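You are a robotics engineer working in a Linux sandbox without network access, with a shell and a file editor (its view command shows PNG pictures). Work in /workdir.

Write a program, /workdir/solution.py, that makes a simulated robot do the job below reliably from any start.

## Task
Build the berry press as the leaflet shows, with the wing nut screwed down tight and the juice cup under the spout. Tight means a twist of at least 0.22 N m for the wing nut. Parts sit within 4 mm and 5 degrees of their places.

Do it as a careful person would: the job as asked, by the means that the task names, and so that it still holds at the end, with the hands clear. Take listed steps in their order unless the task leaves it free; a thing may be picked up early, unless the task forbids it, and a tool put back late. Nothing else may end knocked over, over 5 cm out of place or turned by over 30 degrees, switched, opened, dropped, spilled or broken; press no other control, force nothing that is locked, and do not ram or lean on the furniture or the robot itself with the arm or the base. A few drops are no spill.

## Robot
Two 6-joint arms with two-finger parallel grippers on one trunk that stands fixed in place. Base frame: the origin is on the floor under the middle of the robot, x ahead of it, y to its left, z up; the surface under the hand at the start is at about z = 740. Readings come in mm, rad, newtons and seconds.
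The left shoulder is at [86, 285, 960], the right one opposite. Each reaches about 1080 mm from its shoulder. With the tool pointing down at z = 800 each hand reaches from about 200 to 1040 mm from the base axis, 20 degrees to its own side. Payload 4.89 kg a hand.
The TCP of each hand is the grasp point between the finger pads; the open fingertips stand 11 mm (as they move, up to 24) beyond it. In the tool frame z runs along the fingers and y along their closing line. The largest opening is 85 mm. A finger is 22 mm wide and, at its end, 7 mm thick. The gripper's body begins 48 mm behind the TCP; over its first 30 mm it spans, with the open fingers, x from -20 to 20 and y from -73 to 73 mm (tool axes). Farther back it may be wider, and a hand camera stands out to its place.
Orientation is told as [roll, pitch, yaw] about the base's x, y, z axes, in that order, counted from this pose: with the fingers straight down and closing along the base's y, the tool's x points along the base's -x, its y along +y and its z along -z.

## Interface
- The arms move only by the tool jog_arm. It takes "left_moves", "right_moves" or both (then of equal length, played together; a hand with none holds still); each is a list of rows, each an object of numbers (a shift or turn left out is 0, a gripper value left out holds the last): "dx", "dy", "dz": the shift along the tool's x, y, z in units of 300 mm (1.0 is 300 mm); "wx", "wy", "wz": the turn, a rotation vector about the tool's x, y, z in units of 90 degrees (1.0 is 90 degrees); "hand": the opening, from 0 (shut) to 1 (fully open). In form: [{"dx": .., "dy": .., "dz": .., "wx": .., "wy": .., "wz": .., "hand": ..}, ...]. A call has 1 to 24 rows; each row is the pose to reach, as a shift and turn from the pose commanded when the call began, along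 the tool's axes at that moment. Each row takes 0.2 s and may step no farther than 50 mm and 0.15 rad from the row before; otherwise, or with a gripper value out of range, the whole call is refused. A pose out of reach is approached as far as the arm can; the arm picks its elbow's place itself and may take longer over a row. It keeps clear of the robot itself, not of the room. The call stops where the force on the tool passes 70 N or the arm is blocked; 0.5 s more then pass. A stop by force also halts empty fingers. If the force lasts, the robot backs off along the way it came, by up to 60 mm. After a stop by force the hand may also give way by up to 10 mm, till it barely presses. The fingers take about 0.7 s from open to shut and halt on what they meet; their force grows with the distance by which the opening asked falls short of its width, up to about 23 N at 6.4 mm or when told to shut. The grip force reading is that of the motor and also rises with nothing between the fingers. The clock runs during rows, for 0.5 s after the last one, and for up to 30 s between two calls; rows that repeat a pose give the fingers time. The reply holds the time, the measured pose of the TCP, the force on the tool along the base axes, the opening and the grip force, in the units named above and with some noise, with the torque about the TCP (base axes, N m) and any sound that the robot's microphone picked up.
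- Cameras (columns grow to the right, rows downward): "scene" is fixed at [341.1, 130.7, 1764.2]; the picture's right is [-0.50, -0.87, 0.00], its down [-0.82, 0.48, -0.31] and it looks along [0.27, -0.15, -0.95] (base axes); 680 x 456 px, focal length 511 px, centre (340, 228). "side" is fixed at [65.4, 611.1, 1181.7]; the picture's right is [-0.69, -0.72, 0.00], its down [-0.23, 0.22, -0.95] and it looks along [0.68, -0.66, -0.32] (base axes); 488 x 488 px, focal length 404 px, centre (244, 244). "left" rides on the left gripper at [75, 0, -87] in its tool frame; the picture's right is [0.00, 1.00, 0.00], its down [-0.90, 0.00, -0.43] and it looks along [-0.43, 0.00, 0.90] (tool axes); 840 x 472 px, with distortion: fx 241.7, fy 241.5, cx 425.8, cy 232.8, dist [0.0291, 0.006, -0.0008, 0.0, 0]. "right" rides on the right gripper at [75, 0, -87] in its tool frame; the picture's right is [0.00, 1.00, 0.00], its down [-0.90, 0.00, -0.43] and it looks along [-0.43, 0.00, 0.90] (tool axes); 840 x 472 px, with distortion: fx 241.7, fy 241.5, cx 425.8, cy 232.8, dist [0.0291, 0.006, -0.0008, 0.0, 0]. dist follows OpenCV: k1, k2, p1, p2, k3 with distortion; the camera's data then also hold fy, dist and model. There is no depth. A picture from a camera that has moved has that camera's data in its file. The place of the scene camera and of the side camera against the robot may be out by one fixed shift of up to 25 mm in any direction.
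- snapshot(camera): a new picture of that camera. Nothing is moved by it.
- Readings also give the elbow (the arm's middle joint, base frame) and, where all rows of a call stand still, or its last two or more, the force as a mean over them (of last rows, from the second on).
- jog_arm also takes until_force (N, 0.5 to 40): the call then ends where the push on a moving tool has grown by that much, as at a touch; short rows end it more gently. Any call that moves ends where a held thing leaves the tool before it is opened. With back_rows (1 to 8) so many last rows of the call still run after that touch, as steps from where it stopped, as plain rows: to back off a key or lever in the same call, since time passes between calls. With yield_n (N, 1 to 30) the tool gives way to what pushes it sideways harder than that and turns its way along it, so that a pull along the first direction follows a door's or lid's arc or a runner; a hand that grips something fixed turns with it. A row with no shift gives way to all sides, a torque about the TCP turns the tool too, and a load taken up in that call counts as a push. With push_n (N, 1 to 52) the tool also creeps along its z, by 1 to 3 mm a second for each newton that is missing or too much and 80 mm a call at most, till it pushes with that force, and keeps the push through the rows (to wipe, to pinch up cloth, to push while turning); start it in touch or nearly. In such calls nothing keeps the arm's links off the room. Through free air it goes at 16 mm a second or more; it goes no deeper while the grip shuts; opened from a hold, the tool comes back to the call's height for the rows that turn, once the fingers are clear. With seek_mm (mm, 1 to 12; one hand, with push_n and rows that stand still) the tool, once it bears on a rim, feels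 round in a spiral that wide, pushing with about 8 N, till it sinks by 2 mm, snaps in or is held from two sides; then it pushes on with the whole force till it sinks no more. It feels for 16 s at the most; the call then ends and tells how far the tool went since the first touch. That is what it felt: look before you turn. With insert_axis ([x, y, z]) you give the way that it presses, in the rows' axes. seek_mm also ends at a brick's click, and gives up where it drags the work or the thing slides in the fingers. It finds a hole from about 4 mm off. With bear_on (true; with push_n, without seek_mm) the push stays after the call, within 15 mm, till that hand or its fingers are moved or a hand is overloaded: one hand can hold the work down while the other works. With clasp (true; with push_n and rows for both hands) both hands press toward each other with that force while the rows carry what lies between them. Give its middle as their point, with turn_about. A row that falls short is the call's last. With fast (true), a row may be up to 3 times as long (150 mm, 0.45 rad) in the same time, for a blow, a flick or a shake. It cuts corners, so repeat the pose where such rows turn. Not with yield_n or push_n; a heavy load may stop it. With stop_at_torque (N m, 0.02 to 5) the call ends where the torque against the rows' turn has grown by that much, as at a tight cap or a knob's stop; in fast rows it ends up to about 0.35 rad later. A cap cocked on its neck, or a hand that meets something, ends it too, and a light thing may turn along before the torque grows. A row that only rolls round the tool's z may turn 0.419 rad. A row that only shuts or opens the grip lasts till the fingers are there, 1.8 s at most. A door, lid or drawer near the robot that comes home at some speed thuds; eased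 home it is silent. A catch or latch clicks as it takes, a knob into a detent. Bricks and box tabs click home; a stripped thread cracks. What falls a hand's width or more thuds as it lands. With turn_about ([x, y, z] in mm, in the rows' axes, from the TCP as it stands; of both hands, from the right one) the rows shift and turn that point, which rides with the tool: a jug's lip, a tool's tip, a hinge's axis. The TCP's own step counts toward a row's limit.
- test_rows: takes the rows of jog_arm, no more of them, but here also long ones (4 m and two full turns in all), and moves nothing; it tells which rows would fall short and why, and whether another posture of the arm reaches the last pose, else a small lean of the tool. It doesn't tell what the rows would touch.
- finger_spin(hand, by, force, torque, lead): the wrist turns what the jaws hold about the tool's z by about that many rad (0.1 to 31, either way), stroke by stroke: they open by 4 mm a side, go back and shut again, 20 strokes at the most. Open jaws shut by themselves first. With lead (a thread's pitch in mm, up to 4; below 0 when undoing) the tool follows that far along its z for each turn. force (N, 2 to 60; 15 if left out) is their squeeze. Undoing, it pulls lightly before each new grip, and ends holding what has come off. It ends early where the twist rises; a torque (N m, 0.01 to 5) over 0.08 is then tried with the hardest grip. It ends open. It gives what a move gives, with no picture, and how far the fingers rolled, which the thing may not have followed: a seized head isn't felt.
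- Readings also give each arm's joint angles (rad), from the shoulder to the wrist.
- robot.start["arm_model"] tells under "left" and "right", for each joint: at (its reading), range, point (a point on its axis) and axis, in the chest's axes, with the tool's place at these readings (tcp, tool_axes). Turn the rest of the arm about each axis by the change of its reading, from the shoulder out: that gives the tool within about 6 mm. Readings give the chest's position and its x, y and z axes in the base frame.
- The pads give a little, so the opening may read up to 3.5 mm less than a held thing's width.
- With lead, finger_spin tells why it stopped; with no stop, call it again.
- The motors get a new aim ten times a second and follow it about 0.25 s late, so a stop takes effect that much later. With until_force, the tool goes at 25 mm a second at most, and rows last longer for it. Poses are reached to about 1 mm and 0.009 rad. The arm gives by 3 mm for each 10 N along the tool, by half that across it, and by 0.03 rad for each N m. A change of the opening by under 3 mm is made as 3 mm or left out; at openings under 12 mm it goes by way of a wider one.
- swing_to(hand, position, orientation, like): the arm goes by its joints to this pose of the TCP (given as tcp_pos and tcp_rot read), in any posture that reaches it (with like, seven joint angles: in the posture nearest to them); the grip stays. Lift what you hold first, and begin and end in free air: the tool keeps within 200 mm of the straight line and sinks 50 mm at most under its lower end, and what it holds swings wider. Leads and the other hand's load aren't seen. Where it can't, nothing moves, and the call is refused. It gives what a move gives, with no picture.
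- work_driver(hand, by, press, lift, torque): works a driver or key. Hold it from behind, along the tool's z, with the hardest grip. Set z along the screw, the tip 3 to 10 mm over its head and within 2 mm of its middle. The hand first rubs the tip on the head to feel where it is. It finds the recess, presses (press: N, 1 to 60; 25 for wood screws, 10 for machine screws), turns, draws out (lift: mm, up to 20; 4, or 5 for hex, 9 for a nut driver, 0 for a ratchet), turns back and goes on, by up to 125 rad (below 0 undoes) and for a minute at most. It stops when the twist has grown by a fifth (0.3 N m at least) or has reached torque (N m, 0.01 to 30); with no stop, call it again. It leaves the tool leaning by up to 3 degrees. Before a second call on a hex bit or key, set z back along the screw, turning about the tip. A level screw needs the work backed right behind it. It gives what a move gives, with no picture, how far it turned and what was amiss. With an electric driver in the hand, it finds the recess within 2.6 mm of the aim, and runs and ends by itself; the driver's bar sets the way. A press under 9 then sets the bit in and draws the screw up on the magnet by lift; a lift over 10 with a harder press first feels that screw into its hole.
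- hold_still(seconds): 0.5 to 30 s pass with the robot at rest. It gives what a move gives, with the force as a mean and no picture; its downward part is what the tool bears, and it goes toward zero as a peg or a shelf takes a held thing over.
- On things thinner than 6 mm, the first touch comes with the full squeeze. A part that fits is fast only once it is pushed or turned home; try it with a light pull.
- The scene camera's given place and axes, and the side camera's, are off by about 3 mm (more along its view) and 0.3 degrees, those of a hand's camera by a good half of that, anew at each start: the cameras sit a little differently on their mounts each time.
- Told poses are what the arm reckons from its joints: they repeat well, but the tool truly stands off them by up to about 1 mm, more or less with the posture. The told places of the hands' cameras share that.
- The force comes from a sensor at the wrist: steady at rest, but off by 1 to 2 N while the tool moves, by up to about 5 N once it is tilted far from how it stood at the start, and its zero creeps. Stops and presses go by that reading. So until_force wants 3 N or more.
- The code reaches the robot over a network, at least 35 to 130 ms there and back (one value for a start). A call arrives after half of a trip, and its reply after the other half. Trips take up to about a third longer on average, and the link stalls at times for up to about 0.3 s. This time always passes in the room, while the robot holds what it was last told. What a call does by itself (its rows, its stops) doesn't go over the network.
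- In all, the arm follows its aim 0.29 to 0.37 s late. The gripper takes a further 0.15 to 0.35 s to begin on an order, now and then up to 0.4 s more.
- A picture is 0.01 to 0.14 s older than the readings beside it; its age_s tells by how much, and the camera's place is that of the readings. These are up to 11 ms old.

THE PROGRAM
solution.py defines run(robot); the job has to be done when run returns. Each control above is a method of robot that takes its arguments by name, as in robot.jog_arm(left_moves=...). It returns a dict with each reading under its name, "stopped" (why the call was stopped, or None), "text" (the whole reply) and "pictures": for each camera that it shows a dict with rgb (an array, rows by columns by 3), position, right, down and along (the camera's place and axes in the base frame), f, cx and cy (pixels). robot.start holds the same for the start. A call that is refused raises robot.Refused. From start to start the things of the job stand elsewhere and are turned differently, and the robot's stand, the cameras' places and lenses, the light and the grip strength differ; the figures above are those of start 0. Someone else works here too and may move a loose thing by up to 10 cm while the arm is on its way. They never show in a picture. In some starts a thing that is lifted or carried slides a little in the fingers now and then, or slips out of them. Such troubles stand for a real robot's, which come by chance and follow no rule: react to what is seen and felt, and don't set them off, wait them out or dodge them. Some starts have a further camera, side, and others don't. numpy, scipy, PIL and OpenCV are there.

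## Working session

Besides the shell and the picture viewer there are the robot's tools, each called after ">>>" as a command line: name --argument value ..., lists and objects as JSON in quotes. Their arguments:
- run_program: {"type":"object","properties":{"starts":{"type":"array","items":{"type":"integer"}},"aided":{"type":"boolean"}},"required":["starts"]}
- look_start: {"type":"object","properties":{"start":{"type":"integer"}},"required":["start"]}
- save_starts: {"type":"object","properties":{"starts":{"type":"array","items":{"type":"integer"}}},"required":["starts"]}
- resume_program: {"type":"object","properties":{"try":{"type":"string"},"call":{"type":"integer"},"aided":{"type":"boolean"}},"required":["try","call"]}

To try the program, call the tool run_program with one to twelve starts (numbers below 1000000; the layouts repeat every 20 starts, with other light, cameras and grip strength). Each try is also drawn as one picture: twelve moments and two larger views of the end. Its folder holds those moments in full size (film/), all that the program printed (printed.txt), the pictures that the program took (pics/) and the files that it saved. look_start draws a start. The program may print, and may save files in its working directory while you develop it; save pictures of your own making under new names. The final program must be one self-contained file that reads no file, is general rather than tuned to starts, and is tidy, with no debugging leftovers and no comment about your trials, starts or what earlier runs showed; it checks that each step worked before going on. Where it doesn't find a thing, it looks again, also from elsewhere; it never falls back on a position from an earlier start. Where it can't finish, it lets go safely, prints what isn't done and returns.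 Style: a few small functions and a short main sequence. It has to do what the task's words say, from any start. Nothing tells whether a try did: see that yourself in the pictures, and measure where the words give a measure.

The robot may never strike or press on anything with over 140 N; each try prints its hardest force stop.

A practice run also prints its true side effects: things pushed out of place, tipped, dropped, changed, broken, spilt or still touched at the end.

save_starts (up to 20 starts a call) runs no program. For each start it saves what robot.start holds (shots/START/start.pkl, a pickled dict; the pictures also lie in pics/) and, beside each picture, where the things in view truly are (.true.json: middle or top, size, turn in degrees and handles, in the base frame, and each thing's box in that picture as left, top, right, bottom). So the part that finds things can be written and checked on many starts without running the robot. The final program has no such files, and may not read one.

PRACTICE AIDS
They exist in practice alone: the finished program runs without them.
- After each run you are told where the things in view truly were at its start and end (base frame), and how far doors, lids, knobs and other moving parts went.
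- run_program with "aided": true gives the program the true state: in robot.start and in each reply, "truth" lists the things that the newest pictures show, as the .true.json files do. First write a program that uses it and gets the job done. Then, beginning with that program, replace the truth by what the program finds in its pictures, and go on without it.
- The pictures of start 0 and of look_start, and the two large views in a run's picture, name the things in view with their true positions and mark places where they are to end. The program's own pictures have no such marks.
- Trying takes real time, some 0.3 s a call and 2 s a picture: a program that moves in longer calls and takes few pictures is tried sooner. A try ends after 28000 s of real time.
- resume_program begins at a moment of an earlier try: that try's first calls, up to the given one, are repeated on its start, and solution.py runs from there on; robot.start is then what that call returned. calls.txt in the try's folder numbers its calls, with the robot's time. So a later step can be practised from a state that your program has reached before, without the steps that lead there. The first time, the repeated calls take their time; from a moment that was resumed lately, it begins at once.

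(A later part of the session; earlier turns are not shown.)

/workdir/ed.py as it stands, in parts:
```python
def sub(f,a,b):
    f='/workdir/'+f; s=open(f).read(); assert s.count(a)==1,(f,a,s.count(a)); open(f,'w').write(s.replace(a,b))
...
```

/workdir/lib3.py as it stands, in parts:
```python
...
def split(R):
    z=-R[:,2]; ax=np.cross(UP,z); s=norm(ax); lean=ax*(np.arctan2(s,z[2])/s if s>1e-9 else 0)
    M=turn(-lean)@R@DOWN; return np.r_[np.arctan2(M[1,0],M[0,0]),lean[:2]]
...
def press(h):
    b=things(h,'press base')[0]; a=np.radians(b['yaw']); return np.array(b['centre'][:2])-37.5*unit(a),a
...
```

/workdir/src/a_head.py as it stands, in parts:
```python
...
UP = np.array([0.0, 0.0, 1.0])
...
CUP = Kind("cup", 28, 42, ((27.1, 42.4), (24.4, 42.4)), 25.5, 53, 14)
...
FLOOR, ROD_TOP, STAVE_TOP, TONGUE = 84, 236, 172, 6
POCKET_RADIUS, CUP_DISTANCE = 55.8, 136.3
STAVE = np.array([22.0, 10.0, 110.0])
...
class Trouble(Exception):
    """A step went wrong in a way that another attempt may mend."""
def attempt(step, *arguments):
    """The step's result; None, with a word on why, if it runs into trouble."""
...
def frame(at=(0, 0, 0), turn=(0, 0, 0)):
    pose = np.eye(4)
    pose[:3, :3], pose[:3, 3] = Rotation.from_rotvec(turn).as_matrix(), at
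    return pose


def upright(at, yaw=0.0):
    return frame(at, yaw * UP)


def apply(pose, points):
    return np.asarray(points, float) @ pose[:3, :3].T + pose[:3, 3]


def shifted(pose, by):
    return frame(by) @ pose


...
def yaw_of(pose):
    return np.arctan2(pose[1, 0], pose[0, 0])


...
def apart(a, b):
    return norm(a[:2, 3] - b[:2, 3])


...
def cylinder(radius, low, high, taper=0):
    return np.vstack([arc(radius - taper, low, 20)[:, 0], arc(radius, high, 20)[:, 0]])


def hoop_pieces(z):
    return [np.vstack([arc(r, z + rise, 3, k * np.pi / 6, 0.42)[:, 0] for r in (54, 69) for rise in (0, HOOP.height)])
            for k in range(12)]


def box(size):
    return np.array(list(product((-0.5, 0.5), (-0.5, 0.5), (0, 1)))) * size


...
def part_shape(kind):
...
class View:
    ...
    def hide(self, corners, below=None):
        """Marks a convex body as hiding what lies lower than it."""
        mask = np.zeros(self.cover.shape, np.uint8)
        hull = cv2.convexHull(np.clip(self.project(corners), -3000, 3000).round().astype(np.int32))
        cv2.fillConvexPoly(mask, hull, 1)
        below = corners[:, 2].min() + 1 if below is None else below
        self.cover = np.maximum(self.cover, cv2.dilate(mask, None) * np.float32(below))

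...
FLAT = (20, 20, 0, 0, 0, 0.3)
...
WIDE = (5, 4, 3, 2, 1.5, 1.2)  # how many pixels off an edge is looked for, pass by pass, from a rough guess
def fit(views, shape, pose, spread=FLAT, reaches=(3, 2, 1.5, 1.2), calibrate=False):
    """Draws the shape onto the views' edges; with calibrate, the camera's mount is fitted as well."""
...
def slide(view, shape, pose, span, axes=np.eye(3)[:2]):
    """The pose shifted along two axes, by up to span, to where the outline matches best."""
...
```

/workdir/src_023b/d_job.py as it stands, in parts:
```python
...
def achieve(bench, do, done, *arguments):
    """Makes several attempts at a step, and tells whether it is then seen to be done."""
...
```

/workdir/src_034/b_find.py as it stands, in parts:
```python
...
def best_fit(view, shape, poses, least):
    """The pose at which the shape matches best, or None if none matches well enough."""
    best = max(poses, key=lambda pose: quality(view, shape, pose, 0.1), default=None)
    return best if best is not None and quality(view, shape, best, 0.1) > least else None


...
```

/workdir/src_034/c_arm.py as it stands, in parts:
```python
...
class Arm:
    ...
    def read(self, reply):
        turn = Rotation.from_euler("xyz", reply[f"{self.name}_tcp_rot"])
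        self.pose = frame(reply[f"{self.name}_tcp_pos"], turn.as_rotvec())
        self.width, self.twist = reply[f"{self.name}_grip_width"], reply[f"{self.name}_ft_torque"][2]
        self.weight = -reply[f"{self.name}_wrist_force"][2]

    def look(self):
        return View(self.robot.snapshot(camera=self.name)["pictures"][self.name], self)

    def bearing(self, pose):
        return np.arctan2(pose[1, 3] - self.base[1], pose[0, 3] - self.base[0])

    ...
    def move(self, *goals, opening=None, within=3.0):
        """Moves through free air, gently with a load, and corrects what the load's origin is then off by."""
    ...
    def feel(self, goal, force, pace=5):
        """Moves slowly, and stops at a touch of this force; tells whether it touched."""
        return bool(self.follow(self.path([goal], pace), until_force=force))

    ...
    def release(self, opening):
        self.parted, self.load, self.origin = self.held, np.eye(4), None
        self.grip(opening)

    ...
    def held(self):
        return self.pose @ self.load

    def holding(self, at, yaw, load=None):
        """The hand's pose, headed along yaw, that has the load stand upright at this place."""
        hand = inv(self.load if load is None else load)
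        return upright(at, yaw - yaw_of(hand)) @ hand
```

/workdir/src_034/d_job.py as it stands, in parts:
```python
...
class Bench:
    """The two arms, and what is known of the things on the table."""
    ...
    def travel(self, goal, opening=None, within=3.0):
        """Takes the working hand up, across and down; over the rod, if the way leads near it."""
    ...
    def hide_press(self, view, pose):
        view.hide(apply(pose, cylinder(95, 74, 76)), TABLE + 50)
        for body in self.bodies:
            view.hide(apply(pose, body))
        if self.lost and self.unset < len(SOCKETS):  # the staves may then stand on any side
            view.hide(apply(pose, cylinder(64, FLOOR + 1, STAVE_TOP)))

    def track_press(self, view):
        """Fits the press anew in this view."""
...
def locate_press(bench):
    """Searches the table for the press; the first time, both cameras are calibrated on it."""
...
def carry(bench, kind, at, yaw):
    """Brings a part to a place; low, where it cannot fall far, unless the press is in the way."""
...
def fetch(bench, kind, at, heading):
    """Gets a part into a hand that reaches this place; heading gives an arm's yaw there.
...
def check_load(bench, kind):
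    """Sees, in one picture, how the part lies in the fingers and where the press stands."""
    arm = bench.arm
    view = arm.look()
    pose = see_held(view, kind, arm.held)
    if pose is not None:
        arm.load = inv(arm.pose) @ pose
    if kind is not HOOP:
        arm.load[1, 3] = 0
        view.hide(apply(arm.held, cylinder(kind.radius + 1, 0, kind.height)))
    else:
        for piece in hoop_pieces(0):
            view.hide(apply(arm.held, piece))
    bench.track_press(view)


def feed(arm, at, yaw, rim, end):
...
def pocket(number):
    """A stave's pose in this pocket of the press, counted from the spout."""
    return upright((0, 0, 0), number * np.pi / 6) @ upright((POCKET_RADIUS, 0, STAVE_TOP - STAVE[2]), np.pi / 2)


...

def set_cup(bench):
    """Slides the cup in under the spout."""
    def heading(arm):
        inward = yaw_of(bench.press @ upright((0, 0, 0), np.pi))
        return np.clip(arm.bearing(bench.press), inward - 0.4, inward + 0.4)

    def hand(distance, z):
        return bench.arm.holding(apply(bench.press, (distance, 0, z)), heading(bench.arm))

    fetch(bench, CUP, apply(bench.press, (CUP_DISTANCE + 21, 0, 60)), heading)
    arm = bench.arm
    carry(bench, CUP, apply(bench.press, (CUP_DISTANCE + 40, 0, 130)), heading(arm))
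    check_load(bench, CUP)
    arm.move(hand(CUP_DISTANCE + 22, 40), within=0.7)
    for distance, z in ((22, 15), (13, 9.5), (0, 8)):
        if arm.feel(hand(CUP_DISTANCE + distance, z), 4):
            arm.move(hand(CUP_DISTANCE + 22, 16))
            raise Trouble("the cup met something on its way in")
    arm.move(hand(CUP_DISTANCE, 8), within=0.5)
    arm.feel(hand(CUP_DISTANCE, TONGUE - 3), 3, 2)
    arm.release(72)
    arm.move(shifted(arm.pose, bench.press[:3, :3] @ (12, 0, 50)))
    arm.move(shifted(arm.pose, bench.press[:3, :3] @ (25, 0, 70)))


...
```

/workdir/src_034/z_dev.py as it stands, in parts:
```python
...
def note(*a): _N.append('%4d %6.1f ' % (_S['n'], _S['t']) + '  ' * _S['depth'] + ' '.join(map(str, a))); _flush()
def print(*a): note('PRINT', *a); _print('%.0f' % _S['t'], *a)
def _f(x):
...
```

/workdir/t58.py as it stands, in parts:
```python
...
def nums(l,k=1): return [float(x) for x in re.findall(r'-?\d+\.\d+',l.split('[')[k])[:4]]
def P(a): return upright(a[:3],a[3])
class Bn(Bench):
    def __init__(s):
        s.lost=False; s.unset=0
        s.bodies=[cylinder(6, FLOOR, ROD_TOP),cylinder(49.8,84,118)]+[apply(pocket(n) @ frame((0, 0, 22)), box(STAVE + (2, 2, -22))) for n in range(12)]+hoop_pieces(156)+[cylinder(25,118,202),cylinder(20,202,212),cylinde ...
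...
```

```bash
cd /workdir; python3 - <<'E'
from ed import *
sub(D,'''    """Sees, in one picture, how the part lies in the fingers and where the press stands."""''','''    """Sees how the part lies in the fingers and where the press stands; gives the view."""''')
sub(D,'''            view.hide(apply(arm.held, piece))
    bench.track_press(view)
''','''            view.hide(apply(arm.held, piece))
    bench.track_press(view)
    return view
''')
s=open(D).read()
s=s[:s.index('def set_cup(bench):')]+'''def cup_place(bench, view):
    """Where the cup belongs, going by the tongue itself."""
    return fit([view], tongue_shape, bench.press, (3, 3, 0, 0, 0, 0)) @ frame((CUP_DISTANCE, 0, TONGUE))


def set_cup(bench):
    """Feels for the tongue with the cup, and slides it in under the spout, close to the stop."""
    def heading(arm):
        inward = yaw_of(bench.press @ upright((0, 0, 0), np.pi))
        return np.clip(arm.bearing(bench.press), inward - 0.4, inward + 0.4)

    def hand(out, z):
        return bench.arm.holding(apply(goal, (out, 0, z)), heading(bench.arm))

    fetch(bench, CUP, apply(bench.press, (CUP_DISTANCE + 21, 0, 60)), heading)
    arm = bench.arm
    carry(bench, CUP, apply(bench.press, (CUP_DISTANCE + 40, 0, 130)), heading(arm))
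    goal = cup_place(bench, check_load(bench, CUP)) @ frame((-1.5, 0, 0))
    arm.move(hand(23, 34), within=0.7)
    if arm.feel(hand(23, 10), 4) or not arm.feel(hand(23, -9), 4, 2):
        raise Trouble("the tongue is not felt where it was seen")
    goal[2, 3] = arm.held[2, 3]
    arm.move(hand(23, 2), within=0.5)
    if not arm.feel(hand(0, 2), 4):
        arm.move(hand(0, 2), within=0.5)
    elif apart(arm.held, goal) > 3:
        arm.move(hand(23, 10))
        raise Trouble("the cup met something on its way in")
    arm.feel(shifted(arm.pose, -6 * UP), 3, 2)
    arm.release(72)
    arm.move(shifted(arm.pose, bench.press[:3, :3] @ (12, 0, 50)))
    arm.move(shifted(arm.pose, bench.press[:3, :3] @ (25, 0, 70)))


def cup_set(bench):
    arm = bench.arm
    goal = bench.press @ frame((CUP_DISTANCE, 0, TONGUE))
    viewpoint = upright(apply(goal, (40, 0, 160)), arm.bearing(goal))
    if norm((arm.pose - viewpoint)[:3, 3]) > 30:
        bench.travel(viewpoint)
    view, shape = arm.look(), part_shape(CUP)
    view.hide(apply(goal, cylinder(CUP.radius + 1, -1.5, CUP.height)))
    bench.track_press(view)
    goal = cup_place(bench, view)
    pose = best_fit(view, shape, [fit([view], shape, slide(view, shape, goal, 8))], 0.45)
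    return pose is not None and apart(pose, goal) < 3


'''
open(D,'w').write(s)
E
grep -n 'TONGUE' src/*.py; tail -c 200 src/d_job.py | cat -A | tail -4
cat > x_cup2.py <<'E'


def _around(bench):
    goal = bench.press @ frame((CUP_DISTANCE, 0, TONGUE)); arm = bench.arm
    for out, ahead, z, yaw in ((40, 0, 160, 0.0), (40, 50, 130, 0.0), (10, 0, 150, 1.3), (-20, 0, 270, 1.57), (70, 0, 150, -1.2), (40, -40, 120, 0.0)):
        bench.travel(upright(apply(goal, (out, ahead, z)), yaw), 85)
        note('AROUND', _f(arm.look()), _f(bench.press))
def _run(robot):
    bench = Bench(robot)
    locate_press(bench)
    plain = bench.bodies
    built = [cylinder(6, FLOOR, ROD_TOP),cylinder(49.8,84,118)]+[apply(pocket(n) @ frame((0, 0, 22)), box(STAVE + (2, 2, -22))) for n in range(12)]+hoop_pieces(156)
    for k in range(2):
        bench.bodies = built
        print(k, achieve(bench, set_cup, cup_set))
        _around(bench)
    for arm in (bench.left, bench.right): attempt(bench.park, arm)
E
./build.sh dev x_cup2.py
```

```text
src/a_head.py:33:FLOOR, ROD_TOP, STAVE_TOP, TONGUE = 84, 236, 172, 6
src/a_head.py:177:    return strokes + (TONGUE - 1) * UP * ~flank
src/b_find.py:64:    for z in [TABLE, TRAY] + [TABLE + TONGUE] * (kind is CUP):
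src/d_job.py:549:    return fit([view], tongue_shape, bench.press, (3, 3, 0, 0, 0, 0)) @ frame((CUP_DISTANCE, 0, TONGUE))
src/d_job.py:583:    goal = bench.press @ frame((CUP_DISTANCE, 0, TONGUE))
    pose = best_fit(view, shape, [fit([view], shape, slide(view, shape, goal, 8))], 0.45)$
    return pose is not None and apart(pose, goal) < 3$
$
$
1892 solution.py
```

>>> run_program --starts '[146,137,124,165,142,161,147,163]'

```text
start 146: the program ran to its end; ended at 266 s after 156 calls; force stops 0; side effects: none; picture: runs/036_start146/film.png
truly, at the start (base frame, mm): press base middle [649.0, 111.0, 858.0], turned -94.0 degrees; stave middle [537.0, 458.0, 807.0], turned -90.0 degrees; stave middle [537.0, 413.0, 807.0], turned -90.0 degrees; stave middle [537.0, 368.0, 807.0], turned -90.0 degrees; stave middle [537.0, 323.0, 807.0], turned -90.0 degrees; stave middle [612.0, 458.0, 807.0], turned -90.0 degrees; stave middle [612.0, 413.0, 807.0], turned -90.0 degrees; stave middle [612.0, 368.0, 807.0], turned -90.0 degrees; stave middle [612.0, 323.0, 807.0], turned -90.0 degrees; stave middle [687.0, 458.0, 807.0], turned -90.0 degrees; stave middle [687.0, 413.0, 807.0], turned -90.0 degrees; stave middle [687.0, 368.0, 807.0], turned -90.0 degrees; stave middle [687.0, 323.0, 807.0], turned -90.0 degrees; hoop middle [685.0, -138.0, 761.0], turned -90.0 degrees; pressing board middle [548.0, -120.0, 769.0], turned -90.0 degrees; spacer block middle [756.0, -247.0, 766.0], turned -100.0 degrees
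truly, at the end (base frame, mm): press base middle [649.0, 111.0, 858.0], turned -94.0 degrees; stave middle [537.0, 458.0, 807.0], turned -90.0 degrees; stave middle [537.0, 413.0, 807.0], turned -90.0 degrees; stave middle [537.0, 368.0, 807.0], turned -90.0 degrees; stave middle [537.0, 323.0, 807.0], turned -90.0 degrees; stave middle [612.0, 458.0, 807.0], turned -90.0 degrees; stave middle [612.0, 413.0, 807.0], turned -90.0 degrees; stave middle [612.0, 368.0, 807.0], turned -90.0 degrees; stave middle [612.0, 323.0, 807.0], turned -90.0 degrees; stave middle [687.0, 458.0, 807.0], turned -90.0 degrees; stave middle [687.0, 413.0, 807.0], turned -90.0 degrees; stave middle [687.0, 368.0, 807.0], turned -90.0 degrees; stave middle [687.0, 323.0, 807.0], turned -90.0 degrees; hoop middle [685.0, -138.0, 761.0], turned -90.0 degrees; pressing board middle [548.0, -120.0, 769.0], turned -90.0 degrees; spacer block middle [756.0, -247.0, 766.0], turned -100.0 degrees
107 0 True
216 1 True
sim 265.9 real 390

start 137: the program ran to its end; ended at 277 s after 156 calls; force stops 0; side effects: none; picture: runs/036_start137/film.png
truly, at the start (base frame, mm): press base middle [793.0, 135.0, 858.0], turned -89.0 degrees; stave middle [687.0, 458.0, 807.0], turned -90.0 degrees; stave middle [687.0, 413.0, 807.0], turned -90.0 degrees; stave middle [687.0, 368.0, 807.0], turned -90.0 degrees; stave middle [687.0, 323.0, 807.0], turned -90.0 degrees; stave middle [762.0, 458.0, 807.0], turned -90.0 degrees; stave middle [762.0, 413.0, 807.0], turned -90.0 degrees; stave middle [762.0, 368.0, 807.0], turned -90.0 degrees; stave middle [762.0, 323.0, 807.0], turned -90.0 degrees; stave middle [837.0, 458.0, 807.0], turned -90.0 degrees; stave middle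 [837.0, 413.0, 807.0], turned -90.0 degrees; stave middle [837.0, 368.0, 807.0], turned -90.0 degrees; stave middle [837.0, 323.0, 807.0], turned -90.0 degrees; hoop middle [862.0, -130.0, 761.0], turned 87.0 degrees; pressing board middle [706.0, -114.0, 769.0], turned -91.0 degrees; spacer block middle [907.0, -287.0, 766.0], turned 147.0 degrees
truly, at the end (base frame, mm): press base middle [793.0, 135.0, 858.0], turned -89.0 degrees; stave middle [687.0, 458.0, 807.0], turned -90.0 degrees; stave middle [687.0, 413.0, 807.0], turned -90.0 degrees; stave middle [687.0, 368.0, 807.0], turned -90.0 degrees; stave middle [687.0, 323.0, 807.0], turned -90.0 degrees; stave middle [762.0, 458.0, 807.0], turned -90.0 degrees; stave middle [762.0, 413.0, 807.0], turned -90.0 degrees; stave middle [762.0, 368.0, 807.0], turned -90.0 degrees; stave middle [762.0, 323.0, 807.0], turned -90.0 degrees; stave middle [837.0, 458.0, 807.0], turned -90.0 degrees; stave middle [837.0, 413.0, 807.0], turned -90.0 degrees; stave middle [837.0, 368.0, 807.0], turned -90.0 degrees; stave middle [837.0, 323.0, 807.0], turned -90.0 degrees; hoop middle [862.0, -130.0, 761.0], turned 87.0 degrees; pressing board middle [706.0, -114.0, 769.0], turned -91.0 degrees; spacer block middle [907.0, -287.0, 766.0], turned 147.0 degrees
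113 0 True
226 1 True
sim 277.4 real 404

start 124: the program ran to its end; ended at 287 s after 158 calls; force stops 0; side effects: none; picture: runs/036_start124/film.png
truly, at the start (base frame, mm): press base middle [766.0, 57.0, 858.0], turned -89.0 degrees; stave middle [687.0, 408.0, 807.0], turned -90.0 degrees; stave middle [687.0, 362.0, 807.0], turned -90.0 degrees; stave middle [687.0, 317.0, 807.0], turned -90.0 degrees; stave middle [687.0, 272.0, 807.0], turned -90.0 degrees; stave middle [762.0, 408.0, 807.0], turned -90.0 degrees; stave middle [762.0, 362.0, 807.0], turned -90.0 degrees; stave middle [762.0, 317.0, 807.0], turned -90.0 degrees; stave middle [762.0, 272.0, 807.0], turned -90.0 degrees; stave middle [837.0, 408.0, 807.0], turned -90.0 degrees; stave middle [837.0, 362.0, 807.0], turned -90.0 degrees; stave middle [837.0, 317.0, 807.0], turned -90.0 degrees; stave middle [837.0, 272.0, 807.0], turned -90.0 degrees; hoop middle [834.0, -180.0, 761.0], turned -90.0 degrees; pressing board middle [639.0, -171.0, 769.0], turned 21.0 degrees; spacer block middle [877.0, -302.0, 766.0], turned -90.0 degrees
truly, at the end (base frame, mm): press base middle [766.0, 57.0, 858.0], turned -89.0 degrees; stave middle [687.0, 408.0, 807.0], turned -90.0 degrees; stave middle [687.0, 362.0, 807.0], turned -90.0 degrees; stave middle [687.0, 317.0, 807.0], turned -90.0 degrees; stave middle [687.0, 272.0, 807.0], turned -90.0 degrees; stave middle [762.0, 408.0, 807.0], turned -90.0 degrees; stave middle [762.0, 362.0, 807.0], turned -90.0 degrees; stave middle [762.0, 317.0, 807.0], turned -90.0 degrees; stave middle [762.0, 272.0, 807.0], turned -90.0 degrees; stave middle [837.0, 408.0, 807.0], turned -90.0 degrees; stave middle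 [837.0, 362.0, 807.0], turned -90.0 degrees; stave middle [837.0, 317.0, 807.0], turned -90.0 degrees; stave middle [837.0, 272.0, 807.0], turned -90.0 degrees; hoop middle [834.0, -180.0, 761.0], turned -90.0 degrees; pressing board middle [639.0, -171.0, 769.0], turned 21.0 degrees; spacer block middle [877.0, -302.0, 766.0], turned -90.0 degrees
117 0 True
234 1 True
sim 286.7 real 408

start 165: the program ran to its end; ended at 270 s after 157 calls; force stops 0; side effects: none; picture: runs/036_start165/film.png
truly, at the start (base frame, mm): press base middle [597.0, 54.0, 858.0], turned -89.0 degrees; stave middle [549.0, 407.0, 807.0], turned -88.0 degrees; stave middle [551.0, 362.0, 807.0], turned -88.0 degrees; stave middle [552.0, 317.0, 807.0], turned -88.0 degrees; stave middle [554.0, 273.0, 807.0], turned -88.0 degrees; stave middle [624.0, 410.0, 807.0], turned -88.0 degrees; stave middle [625.0, 365.0, 807.0], turned -88.0 degrees; stave middle [627.0, 320.0, 807.0], turned -88.0 degrees; stave middle [629.0, 275.0, 807.0], turned -88.0 degrees; stave middle [699.0, 413.0, 807.0], turned -88.0 degrees; stave middle [700.0, 368.0, 807.0], turned -88.0 degrees; stave middle [702.0, 323.0, 807.0], turned -88.0 degrees; stave middle [703.0, 278.0, 807.0], turned -88.0 degrees; hoop middle [684.0, -180.0, 761.0], turned -90.0 degrees; pressing board middle [547.0, -162.0, 769.0], turned -90.0 degrees; spacer block middle [597.0, -375.0, 754.0], turned -109.0 degrees
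truly, at the end (base frame, mm): press base middle [597.0, 54.0, 858.0], turned -89.0 degrees; stave middle [549.0, 407.0, 807.0], turned -88.0 degrees; stave middle [551.0, 362.0, 807.0], turned -88.0 degrees; stave middle [552.0, 317.0, 807.0], turned -88.0 degrees; stave middle [554.0, 273.0, 807.0], turned -88.0 degrees; stave middle [624.0, 410.0, 807.0], turned -88.0 degrees; stave middle [625.0, 365.0, 807.0], turned -88.0 degrees; stave middle [627.0, 320.0, 807.0], turned -88.0 degrees; stave middle [629.0, 275.0, 807.0], turned -88.0 degrees; stave middle [699.0, 413.0, 807.0], turned -88.0 degrees; stave middle [700.0, 368.0, 807.0], turned -88.0 degrees; stave middle [702.0, 323.0, 807.0], turned -88.0 degrees; stave middle [703.0, 278.0, 807.0], turned -88.0 degrees; hoop middle [684.0, -180.0, 761.0], turned -90.0 degrees; pressing board middle [547.0, -162.0, 769.0], turned -90.0 degrees; spacer block middle [597.0, -375.0, 754.0], turned -109.0 degrees
108 0 True
220 1 True
sim 270.1 real 428

start 142: the program ran to its end; ended at 268 s after 154 calls; force stops 0; side effects: none; picture: runs/036_start142/film.png
truly, at the start (base frame, mm): press base middle [775.0, 77.0, 858.0], turned -80.0 degrees; stave middle [701.0, 408.0, 807.0], turned -90.0 degrees; stave middle [701.0, 363.0, 807.0], turned -90.0 degrees; stave middle [701.0, 318.0, 807.0], turned -90.0 degrees; stave middle [702.0, 273.0, 807.0], turned -90.0 degrees; stave middle [776.0, 408.0, 807.0], turned -90.0 degrees; stave middle [776.0, 363.0, 807.0], turned -90.0 degrees; stave middle [776.0, 318.0, 807.0], turned -90.0 degrees; stave middle [777.0, 273.0, 807.0], turned -90.0 degrees; stave middle [851.0, 408.0, 807.0], turned -90.0 degrees; stave middle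 [851.0, 363.0, 807.0], turned -90.0 degrees; stave middle [851.0, 318.0, 807.0], turned -90.0 degrees; stave middle [852.0, 273.0, 807.0], turned -90.0 degrees; hoop middle [834.0, -180.0, 761.0], turned -90.0 degrees; pressing board middle [697.0, -162.0, 769.0], turned -90.0 degrees; spacer block middle [810.0, -369.0, 754.0], turned 110.0 degrees
truly, at the end (base frame, mm): press base middle [775.0, 77.0, 858.0], turned -80.0 degrees; stave middle [701.0, 408.0, 807.0], turned -90.0 degrees; stave middle [701.0, 363.0, 807.0], turned -90.0 degrees; stave middle [701.0, 318.0, 807.0], turned -90.0 degrees; stave middle [702.0, 273.0, 807.0], turned -90.0 degrees; stave middle [776.0, 408.0, 807.0], turned -90.0 degrees; stave middle [776.0, 363.0, 807.0], turned -90.0 degrees; stave middle [776.0, 318.0, 807.0], turned -90.0 degrees; stave middle [777.0, 273.0, 807.0], turned -90.0 degrees; stave middle [851.0, 408.0, 807.0], turned -90.0 degrees; stave middle [851.0, 363.0, 807.0], turned -90.0 degrees; stave middle [851.0, 318.0, 807.0], turned -90.0 degrees; stave middle [852.0, 273.0, 807.0], turned -90.0 degrees; hoop middle [834.0, -180.0, 761.0], turned -90.0 degrees; pressing board middle [697.0, -162.0, 769.0], turned -90.0 degrees; spacer block middle [810.0, -369.0, 754.0], turned 110.0 degrees
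107 0 True
218 1 True
sim 267.9 real 396

start 161: the program ran to its end; ended at 279 s after 160 calls; force stops 0; side effects: none; picture: runs/036_start161/film.png
truly, at the start (base frame, mm): press base middle [845.0, 226.0, 858.0], turned -100.0 degrees; stave middle [737.0, 558.0, 807.0], turned -90.0 degrees; stave middle [737.0, 513.0, 807.0], turned -90.0 degrees; stave middle [737.0, 468.0, 807.0], turned -90.0 degrees; stave middle [737.0, 423.0, 807.0], turned -90.0 degrees; stave middle [812.0, 558.0, 807.0], turned -90.0 degrees; stave middle [812.0, 513.0, 807.0], turned -90.0 degrees; stave middle [812.0, 468.0, 807.0], turned -90.0 degrees; stave middle [812.0, 423.0, 807.0], turned -90.0 degrees; stave middle [887.0, 558.0, 807.0], turned -90.0 degrees; stave middle [887.0, 513.0, 807.0], turned -90.0 degrees; stave middle [887.0, 468.0, 807.0], turned -90.0 degrees; stave middle [887.0, 423.0, 807.0], turned -90.0 degrees; hoop middle [884.0, -30.0, 761.0], turned -90.0 degrees; pressing board middle [747.0, -12.0, 769.0], turned -90.0 degrees; spacer block middle [920.0, -242.0, 754.0], turned 144.0 degrees
truly, at the end (base frame, mm): press base middle [845.0, 226.0, 858.0], turned -100.0 degrees; stave middle [737.0, 558.0, 807.0], turned -90.0 degrees; stave middle [737.0, 513.0, 807.0], turned -90.0 degrees; stave middle [737.0, 468.0, 807.0], turned -90.0 degrees; stave middle [737.0, 423.0, 807.0], turned -90.0 degrees; stave middle [812.0, 558.0, 807.0], turned -90.0 degrees; stave middle [812.0, 513.0, 807.0], turned -90.0 degrees; stave middle [812.0, 468.0, 807.0], turned -90.0 degrees; stave middle [812.0, 423.0, 807.0], turned -90.0 degrees; stave middle [887.0, 558.0, 807.0], turned -90.0 degrees; stave middle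 [887.0, 513.0, 807.0], turned -90.0 degrees; stave middle [887.0, 468.0, 807.0], turned -90.0 degrees; stave middle [887.0, 423.0, 807.0], turned -90.0 degrees; hoop middle [884.0, -30.0, 761.0], turned -90.0 degrees; pressing board middle [747.0, -12.0, 769.0], turned -90.0 degrees; spacer block middle [920.0, -242.0, 754.0], turned 144.0 degrees
114 0 True
228 1 True
sim 278.6 real 421

start 147: the program ran to its end; ended at 619 s after 298 calls; force stops 0; side effects: none; picture: runs/036_start147/film.png
truly, at the start (base frame, mm): press base middle [771.0, 73.0, 858.0], turned -94.0 degrees; stave middle [698.0, 406.0, 807.0], turned -90.0 degrees; stave middle [698.0, 361.0, 807.0], turned -90.0 degrees; stave middle [698.0, 316.0, 807.0], turned -90.0 degrees; stave middle [697.0, 271.0, 807.0], turned -90.0 degrees; stave middle [773.0, 406.0, 807.0], turned -90.0 degrees; stave middle [773.0, 361.0, 807.0], turned -90.0 degrees; stave middle [773.0, 316.0, 807.0], turned -90.0 degrees; stave middle [772.0, 271.0, 807.0], turned -90.0 degrees; stave middle [848.0, 406.0, 807.0], turned -90.0 degrees; stave middle [848.0, 361.0, 807.0], turned -90.0 degrees; stave middle [848.0, 316.0, 807.0], turned -90.0 degrees; stave middle [847.0, 271.0, 807.0], turned -90.0 degrees; hoop middle [963.0, -234.0, 757.0], turned -177.0 degrees; pressing board middle [697.0, -162.0, 769.0], turned -90.0 degrees; spacer block middle [715.0, -285.0, 766.0], turned 37.0 degrees
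truly, at the end (base frame, mm): press base middle [771.0, 73.0, 858.0], turned -94.0 degrees; stave middle [698.0, 406.0, 807.0], turned -90.0 degrees; stave middle [698.0, 361.0, 807.0], turned -90.0 degrees; stave middle [698.0, 316.0, 807.0], turned -90.0 degrees; stave middle [697.0, 271.0, 807.0], turned -90.0 degrees; stave middle [773.0, 406.0, 807.0], turned -90.0 degrees; stave middle [773.0, 361.0, 807.0], turned -90.0 degrees; stave middle [773.0, 316.0, 807.0], turned -90.0 degrees; stave middle [772.0, 271.0, 807.0], turned -90.0 degrees; stave middle [848.0, 406.0, 807.0], turned -90.0 degrees; stave middle [848.0, 361.0, 807.0], turned -90.0 degrees; stave middle [848.0, 316.0, 807.0], turned -90.0 degrees; stave middle [847.0, 271.0, 807.0], turned -90.0 degrees; hoop middle [963.0, -234.0, 757.0], turned -177.0 degrees; pressing board middle [697.0, -162.0, 769.0], turned -90.0 degrees; spacer block middle [715.0, -285.0, 766.0], turned 37.0 degrees
109 0 True
197 Trouble: the part slipped out of the fingers
237 Trouble: the part slipped out of the fingers
450 Trouble: the cup had fallen over
505 Trouble: the part slipped out of the fingers
568 1 True
sim 619.1 real 1023

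start 163: the program ran to its end; ended at 312 s after 178 calls; force stops 0; side effects: none; picture: runs/036_start163/film.png
truly, at the start (base frame, mm): press base middle [620.0, 89.0, 858.0], turned -90.0 degrees; stave middle [537.0, 408.0, 807.0], turned -90.0 degrees; stave middle [537.0, 362.0, 807.0], turned -90.0 degrees; stave middle [537.0, 317.0, 807.0], turned -90.0 degrees; stave middle [537.0, 272.0, 807.0], turned -90.0 degrees; stave middle [612.0, 408.0, 807.0], turned -90.0 degrees; stave middle [612.0, 362.0, 807.0], turned -90.0 degrees; stave middle [612.0, 317.0, 807.0], turned -90.0 degrees; stave middle [612.0, 272.0, 807.0], turned -90.0 degrees; stave middle [687.0, 408.0, 807.0], turned -90.0 degrees; stave middle [687.0, 362.0, 807.0], turned -90.0 degrees; stave middle [687.0, 317.0, 807.0], turned -90.0 degrees; stave middle [687.0, 272.0, 807.0], turned -90.0 degrees; hoop middle [697.0, -180.0, 761.0], turned -74.0 degrees; pressing board middle [547.0, -162.0, 769.0], turned -90.0 degrees; spacer block middle [742.0, -326.0, 766.0], turned -70.0 degrees
truly, at the end (base frame, mm): press base middle [620.0, 89.0, 858.0], turned -90.0 degrees; stave middle [537.0, 408.0, 807.0], turned -90.0 degrees; stave middle [537.0, 362.0, 807.0], turned -90.0 degrees; stave middle [537.0, 317.0, 807.0], turned -90.0 degrees; stave middle [537.0, 272.0, 807.0], turned -90.0 degrees; stave middle [612.0, 408.0, 807.0], turned -90.0 degrees; stave middle [612.0, 362.0, 807.0], turned -90.0 degrees; stave middle [612.0, 317.0, 807.0], turned -90.0 degrees; stave middle [612.0, 272.0, 807.0], turned -90.0 degrees; stave middle [687.0, 408.0, 807.0], turned -90.0 degrees; stave middle [687.0, 362.0, 807.0], turned -90.0 degrees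; stave middle [687.0, 317.0, 807.0], turned -90.0 degrees; stave middle [687.0, 272.0, 807.0], turned -90.0 degrees; hoop middle [697.0, -180.0, 761.0], turned -74.0 degrees; pressing board middle [547.0, -162.0, 769.0], turned -90.0 degrees; spacer block middle [742.0, -326.0, 766.0], turned -70.0 degrees
83 Trouble: the part slipped out of the fingers
147 0 True
261 1 True
sim 311.6 real 486
```

```bash
cd /workdir; cat > t66.py <<'E'
exec(open('t58.py').read().split("res={}")[0])
shape=part_shape(CUP); G=frame((CUP_DISTANCE,0,TONGUE)); R=[]
for d in sorted(glob.glob(f'runs/{sys.argv[1]}_start*')):
    N=open(d+'/notes.txt').read().split('\n')
    A_=[(i,l) for i,l in enumerate(N) if 'AROUND' in l]
    for k,part in enumerate((A_[:6],A_[6:])):
        prev=P(nums(part[0][1])); pl=[l for l in N[:part[0][0]] if 'fit' in l and 'press_' in l]; n0=int(pl[-1].split()[0])
        vs=[view(d[5:],n) for n in [n0]+[int(l.split()[0]) for _,l in part]]
        b=Bn(); b.bodies=b.bodies[:1]; b.press=prev
        for v in vs:
            b.hide_press(v,prev); v.hide(apply(prev@G,cylinder(CUP.radius+1,-1.5,CUP.height)))
        pr=fit(vs,press_shape,prev,FLAT,WIDE); goal=pr@G
        cup=fit(vs,shape,slide(vs[0],shape,goal,8),(20,20,3,0,0,0),WIDE); true=(inv(goal)@cup)[:3,3]
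        g=cup_place(b,vs[0]); c=fit(vs[:1],shape,slide(vs[0],shape,g,8)); R.append(true)
        print(d[-3:],k,'multi',true.round(1),'own check',(inv(g)@c)[:2,3].round(1))
print(np.mean(R,0).round(2),np.std(R,0).round(2))
E
python3 t66.py 036; grep -v AROUND runs/036_start147/notes.txt | cut -c1-190 | sed -n 14,100p
```

```text
124 0 multi [-0.5 -0.3  1.1] own check [-0.8 -0.4]
124 1 multi [-0.3 -0.1  1. ] own check [-1.   0.2]
137 0 multi [-0.5 -0.2  0.4] own check [-1.  -0.4]
137 1 multi [ 0.3 -0.5  0.1] own check [-0.1 -1.4]
142 0 multi [-0.6 -0.8  0.2] own check [-0.9 -0.7]
142 1 multi [-0.9 -1.   0.5] own check [-0.9 -1.6]
146 0 multi [-0.7  1.2  0.3] own check [-0.3  0.9]
146 1 multi [-0.2 -0.3  0.2] own check [-0.3 -0.9]
147 0 multi [-1.  -0.1  0. ] own check [-0.3 -1.4]
147 1 multi [-2.  -0.6 -0.1] own check [-1.3 -0.4]
161 0 multi [-1.2  0.3  0.5] own check [-1.  -0.1]
161 1 multi [-0.7  0.1  0.5] own check [-0.4 -0.4]
163 0 multi [-0.6 -0.6  0.9] own check [-0.8 -1.3]
163 1 multi [ 0.8 -0.4  0.7] own check [ 0.9 -1.1]
165 0 multi [-0.6  0.5  0.3] own check [-0.2 -0.3]
165 1 multi [-0.2  0.3  0.3] own check [ 0.2 -0.3]
[-0.56 -0.14  0.42] [0.6  0.52 0.33]
  61  109.0   fit v61 press_ 0.72 OK [773.6 110.6 740.0 y-1.632 t0.000,0.000]
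  61  109.0   fit v61 shape 0.89 OK [764.3 -25.6 746.0 y-1.668 t0.000,0.000]
  61  109.0 ======== True
  61  109.0 PRINT 0 True
  86  154.2 > achieve   
  90  160.2   parts v90 pres[696.4 -162.0 752.0 y-0.000 t0.000,0.000] 0.99 hoop[951.0 -235.2 752.0 y-0.048 t0.000,0.000] 0.77 spac[712.6 -376.9 740.0 y-0.000 t0.000,0.000] 0.92 wing[616.2 -1
  92  165.2   parts v92 hoop[962.0 -233.2 746.1 y-0.003 t-0.026,0.102] 0.90 spac[786.2 -164.5 752.0 y-0.000 t0.000,0.000] 0.82 spac[715.1 -375.1 752.0 y-0.012 t0.000,0.000] 0.80 wash[799.7 -
  94  170.6   parts v94 pres[696.7 -162.3 752.0 y-0.000 t0.000,0.000] 0.96 wing[616.6 -160.5 752.0 y1.577 t0.000,0.000] 1.01 spac[715.2 -285.4 752.0 y-0.000 t0.000,0.000] 0.85 spac[786.9 -16
  99  179.3   parts v99 pres[697.2 -162.3 752.0 y-0.000 t0.000,0.000] 1.00 hoop[963.9 -234.6 745.0 y-0.003 t-0.028,0.110] 0.91 spac[786.9 -165.0 752.0 y-0.000 t0.000,0.000] 0.84 cup[764.4 -2
 101  184.9   again (v99 v101) [764.3 -25.3 746.0 y-0.000 t0.000,0.000] 0.90 
 104  189.6   again (v104) [764.8 -25.1 746.0 y-0.000 t0.000,0.000] 0.87 
 105  192.0   take [763.2 -27.9 782.9 y1.052 t0.242,-0.146] w 52.0 load [-7.6 0.6 -36.2 y-1.069 t0.007,0.283]
 108  197.3   ! right [761.8, -52.9, 844.9] F [-0.3, 0.1, -0.1] w 33.7 stopped in row 6 (right hand): the held thing left the tool; the comma
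 108  197.3   PRINT Trouble: the part slipped out of the fingers
 112  204.0   fit v112 press_ 0.51 OK [773.4 111.5 740.0 y-1.636 t0.000,0.000]
 112  204.0   fit v112 shape 0.06 NO [757.8 -32.7 746.0 y-1.557 t0.000,0.000]
 116  209.9   parts v116 pres[696.4 -162.0 752.0 y0.000 t0.000,0.000] 0.97 hoop[950.6 -235.1 752.0 y-0.056 t0.000,0.000] 0.77 spac[715.3 -284.9 752.0 y0.000 t0.000,0.000] 0.90 wing[616.3 -15
 121  218.7   parts v121 pres[697.4 -162.4 752.0 y0.000 t0.000,0.000] 0.99 hoop[964.4 -234.9 744.7 y-0.003 t-0.025,0.108] 0.91 cup[765.3 -52.5 740.0 y-0.000 t0.000,0.000] 0.97 spac[787.2 -16
 123  224.2   again (v121 v123) [764.9 -52.2 746.0 y0.001 t0.000,0.000] 0.93 
 126  229.0   again (v126) [765.6 -52.0 746.0 y-0.000 t0.000,0.000] 0.90 
 127  231.5   take [762.1 -53.6 782.6 y0.522 t0.139,-0.242] w 52.7 load [-7.0 -0.1 -36.1 y-0.539 t0.000,0.279]
 130  237.4   ! right [760.3, -67.0, 906.6] F [-0.4, -0.1, 0.5] w 27.2 stopped in row 6 (right hand): the held thing left the tool; the comma
 130  237.4   PRINT Trouble: the part slipped out of the fingers
 131  237.4   fit v131 press_ 0.77 OK [773.6 111.3 740.0 y-1.637 t0.000,0.000]
 131  237.4   fit v131 shape 0.20 NO [758.7 -33.5 746.0 y-1.643 t0.000,0.000]
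 135  244.1   parts v135 pres[696.3 -162.0 752.0 y0.000 t0.000,0.000] 0.96 hoop[950.6 -235.2 752.0 y-0.040 t0.000,0.000] 0.77 wing[616.1 -159.4 752.0 y1.570 t0.000,0.000] 0.92 spac[712.4 -37
 137  249.4   parts v137 hoop[961.8 -233.6 746.6 y-0.003 t-0.026,0.113] 0.92 spac[786.1 -165.0 752.0 y0.002 t0.000,0.000] 0.82 spac[715.3 -375.5 752.0 y0.004 t0.000,0.000] 0.79 spac[714.8 -2
 139  254.9   parts v139 pres[696.9 -162.5 752.0 y-0.000 t0.000,0.000] 0.97 wing[616.9 -160.7 752.0 y1.578 t0.000,0.000] 1.01 spac[787.0 -165.1 752.0 y-0.000 t0.000,0.000] 0.86 wash[800.4 -3
 141  260.0   parts v141 hoop[962.6 -234.2 745.9 y-0.003 t-0.029,0.105] 0.91 spac[714.8 -285.9 752.0 y-0.000 t0.000,0.000] 0.85 spac[786.6 -165.4 752.0 y-0.001 t0.000,0.000] 0.85 spac[712.1 
 143  265.8   parts v143 spac[711.6 -376.8 740.0 y0.009 t0.000,0.000] 0.90 wash[793.8 -376.3 752.0 y0.000 t0.000,0.000] 0.88 spac[717.1 -279.0 740.0 y-0.000 t0.000,0.000] 0.85
 145  270.9   parts v145 hoop[961.7 -231.7 745.7 y-0.002 t-0.023,0.106] 0.91 spac[713.7 -284.8 752.0 y0.000 t0.000,0.000] 0.82 wash[799.2 -377.0 752.0 y-0.000 t0.000,0.000] 0.81 spac[714.6 -
 149  280.2   parts v149 pres[697.9 -161.9 752.0 y-0.000 t0.000,0.000] 0.97 wing[618.9 -167.0 740.0 y1.586 t0.000,0.000] 0.96 spac[788.3 -164.9 752.0 y-0.000 t0.000,0.000] 0.87
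 154  292.8   parts v154
 158  300.5   parts v158
 162  308.4   parts v162
 164  313.6   parts v164
 168  324.3   parts v168 pres[696.9 -162.1 752.0 y-0.000 t0.000,0.000] 0.96 spac[712.7 -376.9 740.0 y-0.000 t0.000,0.000] 0.85 spac[787.0 -164.6 752.0 y-0.000 t0.000,0.000] 0.84 spac[715.2 -
 170  329.2   parts v170 pres[696.8 -162.4 752.0 y0.000 t0.000,0.000] 0.98 hoop[963.7 -233.7 746.2 y-0.003 t-0.026,0.109] 0.93 spac[787.0 -165.0 752.0 y-0.000 t0.000,0.000] 0.86 spac[712.6 -
 172  333.9   parts v172 hoop[962.9 -234.0 746.2 y-0.003 t-0.026,0.108] 0.93 spac[786.5 -165.2 752.0 y0.000 t0.000,0.000] 0.84
 174  339.6   parts v174 pres[696.3 -161.6 752.0 y0.000 t0.000,0.000] 0.95 wing[616.2 -159.2 752.0 y1.572 t0.000,0.000] 0.91 spac[714.9 -284.5 752.0 y0.000 t0.000,0.000] 0.87 spac[712.0 -376
 176  344.7   parts v176 hoop[950.4 -234.7 757.8 y0.001 t-0.036,0.135] 0.94 pres[696.3 -161.4 752.0 y0.000 t0.000,0.000] 0.91 wash[795.7 -372.1 752.0 y-0.000 t0.000,0.000] 0.89 spac[712.4 -3
 178  349.5   parts v178 hoop[962.8 -232.7 746.0 y-0.002 t-0.021,0.106] 0.92 spac[786.3 -164.6 752.0 y0.000 t0.000,0.000] 0.85 wash[799.9 -373.6 752.0 y0.006 t0.000,0.000] 0.75
 180  355.0   parts v180 spac[711.8 -376.6 740.0 y-0.000 t0.000,0.000] 0.91 wash[799.8 -373.6 740.0 y-0.002 t0.000,0.000] 0.85 spac[714.1 -284.3 752.0 y0.000 t0.000,0.000] 0.84
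 182  360.1   parts v182 hoop[960.0 -235.1 749.5 y-0.003 t-0.021,0.115] 0.87 spac[711.6 -376.8 740.0 y-0.000 t0.000,0.000] 0.87 spac[714.2 -284.2 752.0 y-0.000 t0.000,0.000] 0.86 wash[798.9 
 184  365.3   parts v184 hoop[961.9 -231.3 746.5 y-0.002 t-0.021,0.109] 0.93 wash[798.3 -373.9 740.0 y0.000 t0.000,0.000] 0.71
 186  398.7   parts v186 pres[696.7 -162.2 752.0 y-0.000 t0.000,0.000] 0.95 wing[616.6 -160.3 752.0 y1.578 t0.000,0.000] 1.04 spac[714.9 -285.3 752.0 y-0.000 t0.000,0.000] 0.86 spac[786.9 -1
 188  403.6   parts v188 pres[697.4 -162.2 752.0 y-0.000 t0.000,0.000] 0.97 wing[617.0 -161.2 752.0 y1.580 t0.000,0.000] 0.94 spac[715.7 -285.6 752.0 y-0.000 t0.000,0.000] 0.86 spac[792.7 -1
 188  403.6   LYING cup <693.3 -80.4 767.6 az3.11 el1.8 roll-1> 0.82 (v170 v186 v188) 
 188  403.6   PLAN left w 53 c18 [671.7 -74.5 783.9 y0.307 t-0.270,-0.812] -> <683.6 -8.7 761.0 az0.00 el90.0 roll0> [683.6 -25.1 783.3 y-1.571 t0.733,-0.000]
 196  426.1   take [670.7 -74.1 782.7 y0.306 t-0.270,-0.812] w 52.7 load [17.4 -0.1 -43.8 y-1.571 t0.000,-0.734]
 196  426.1   out [0.0, 0.0, 4.0]
 204  446.3   ! left [683.9, -25.1, 781.9] F [-0.3, -1.3, -0.8] w 52.4 stopped in row 2 (left hand): the force on the tool changed by as much
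 205  447.8   release [684.0 -25.1 781.9 y-1.567 t0.740,0.005]
 206  449.6   left as <683.8 -8.4 737.8 az-1.60 el89.7 roll-178>
 206  449.6   PRINT Trouble: the cup had fallen over
 210  457.7   fit v210 press_ 0.86 OK [770.7 110.5 740.0 y-1.629 t0.000,0.000]
 210  457.7   fit v210 shape 0.40 NO [754.4 -29.7 746.0 y-1.566 t0.000,0.000]
 214  467.3   parts v214 pres[696.1 -161.7 752.0 y0.000 t0.000,0.000] 0.97 hoop[950.0 -233.8 752.0 y-0.052 t0.000,0.000] 0.77 spac[712.5 -376.8 740.0 y-0.000 t0.000,0.000] 0.91 wing[615.9 -1
 216  472.2   parts v216 hoop[962.5 -232.7 745.3 y-0.002 t-0.024,0.098] 0.92 spac[711.6 -282.3 755.9 y0.006 t0.125,0.152] 0.82 spac[786.0 -164.5 752.0 y-0.000 t0.000,0.000] 0.81 spac[711.9 -
 218  477.4   parts v218 pres[696.8 -162.6 752.0 y-0.000 t0.000,0.000] 0.97 wing[616.6 -160.6 752.0 y1.577 t0.000,0.000] 1.02 cup[683.9 -8.9 740.0 y0.000 t0.000,0.000] 0.87 spac[787.1 -165.1
 223  485.6   parts v223 pres[697.7 -162.2 752.0 y-0.000 t0.000,0.000] 0.98 cup[684.3 -9.5 740.0 y0.000 t0.000,0.000] 0.94 spac[787.5 -164.9 752.0 y-0.000 t0.000,0.000] 0.84
 225  490.9   again (v223 v225) [685.7 -8.5 740.0 y0.000 t0.000,0.000] 0.94 
 228  495.6   again (v228) [686.2 -8.2 740.0 y0.000 t0.000,0.000] 0.92 
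 229  497.9   take [683.3 -10.4 776.7 y0.524 t0.139,-0.244] w 53.0 load [-7.3 0.6 -36.1 y-0.541 t0.002,0.281]
 233  505.2   ! right [760.2, -68.5, 844.8] F [-0.5, 0.2, 1.2] w 31.3 stopped in row 8 (right hand): the held thing left the tool; the comma
 233  505.2   PRINT Trouble: the part slipped out of the fingers
 237  512.2   fit v237 press_ 0.56 OK [773.3 111.3 740.0 y-1.634 t0.000,0.000]
 237  512.2   fit v237 shape 0.24 NO [757.9 -28.8 746.0 y-1.618 t0.000,0.000]
 241  518.1   parts v241 pres[696.2 -161.9 752.0 y0.000 t0.000,0.000] 0.95 wing[616.2 -159.5 752.0 y1.569 t0.000,0.000] 0.91 spac[712.6 -376.7 740.0 y-0.020 t0.000,0.000] 0.91 spac[718.2 -28
 246  526.2   parts v246 pres[697.0 -162.3 752.0 y-0.000 t0.000,0.000] 0.99 hoop[963.4 -234.1 745.7 y-0.003 t-0.029,0.110] 0.90 cup[736.4 -77.5 740.0 y0.000 t0.000,0.000] 0.95 spac[715.3 -28
 249  532.7   again (v246 v249) [739.2 -73.6 743.6 y-0.002 t0.093,-0.050] 0.91 
 253  539.0   again (v253) [740.4 -72.7 743.2 y-0.003 t0.099,-0.061] 0.93 
 254  541.4   take [734.2 -79.5 779.7 y0.497 t0.232,-0.292] w 52.0 load [-6.3 0.5 -36.3 y-0.534 t-0.003,0.279]
 258  547.8   fit v258 shape 0.93 OK [764.0 -63.7 870.3 y0.590 t0.011,0.012]
 258  547.8   fit v258 press_ 0.79 OK [773.5 111.1 740.0 y-1.636 t0.000,0.000]
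 258  547.8   load [-5.2 0.0 -36.6 y-0.535 t0.014,0.277] [764.1 -63.8 870.3 y0.590 t0.011,0.012] 
 261  554.5   ! right [760.4, -50.9, 782.3] F [-0.3, -0.1, 1.5] w 52.0 stopped in row 8 (right hand): the force on the tool changed by as muc
 267  562.7   ! right [761.8, -27.7, 782.3] F [0.0, 0.9, 1.4] w 52.0 stopped in row 5 (right hand): the force on the tool changed by as muc
 268  564.2   release [761.8 -27.6 782.3 y1.107 t0.243,-0.137]
 271  567.8   fit v271 press_ 0.74 OK [773.4 111.2 740.0 y-1.636 t0.000,0.000]
 271  567.8   fit v271 shape 0.85 OK [763.7 -24.7 746.0 y-1.726 t0.000,0.000]
 271  567.8 ======== True
 271  567.8 PRINT 1 True
```

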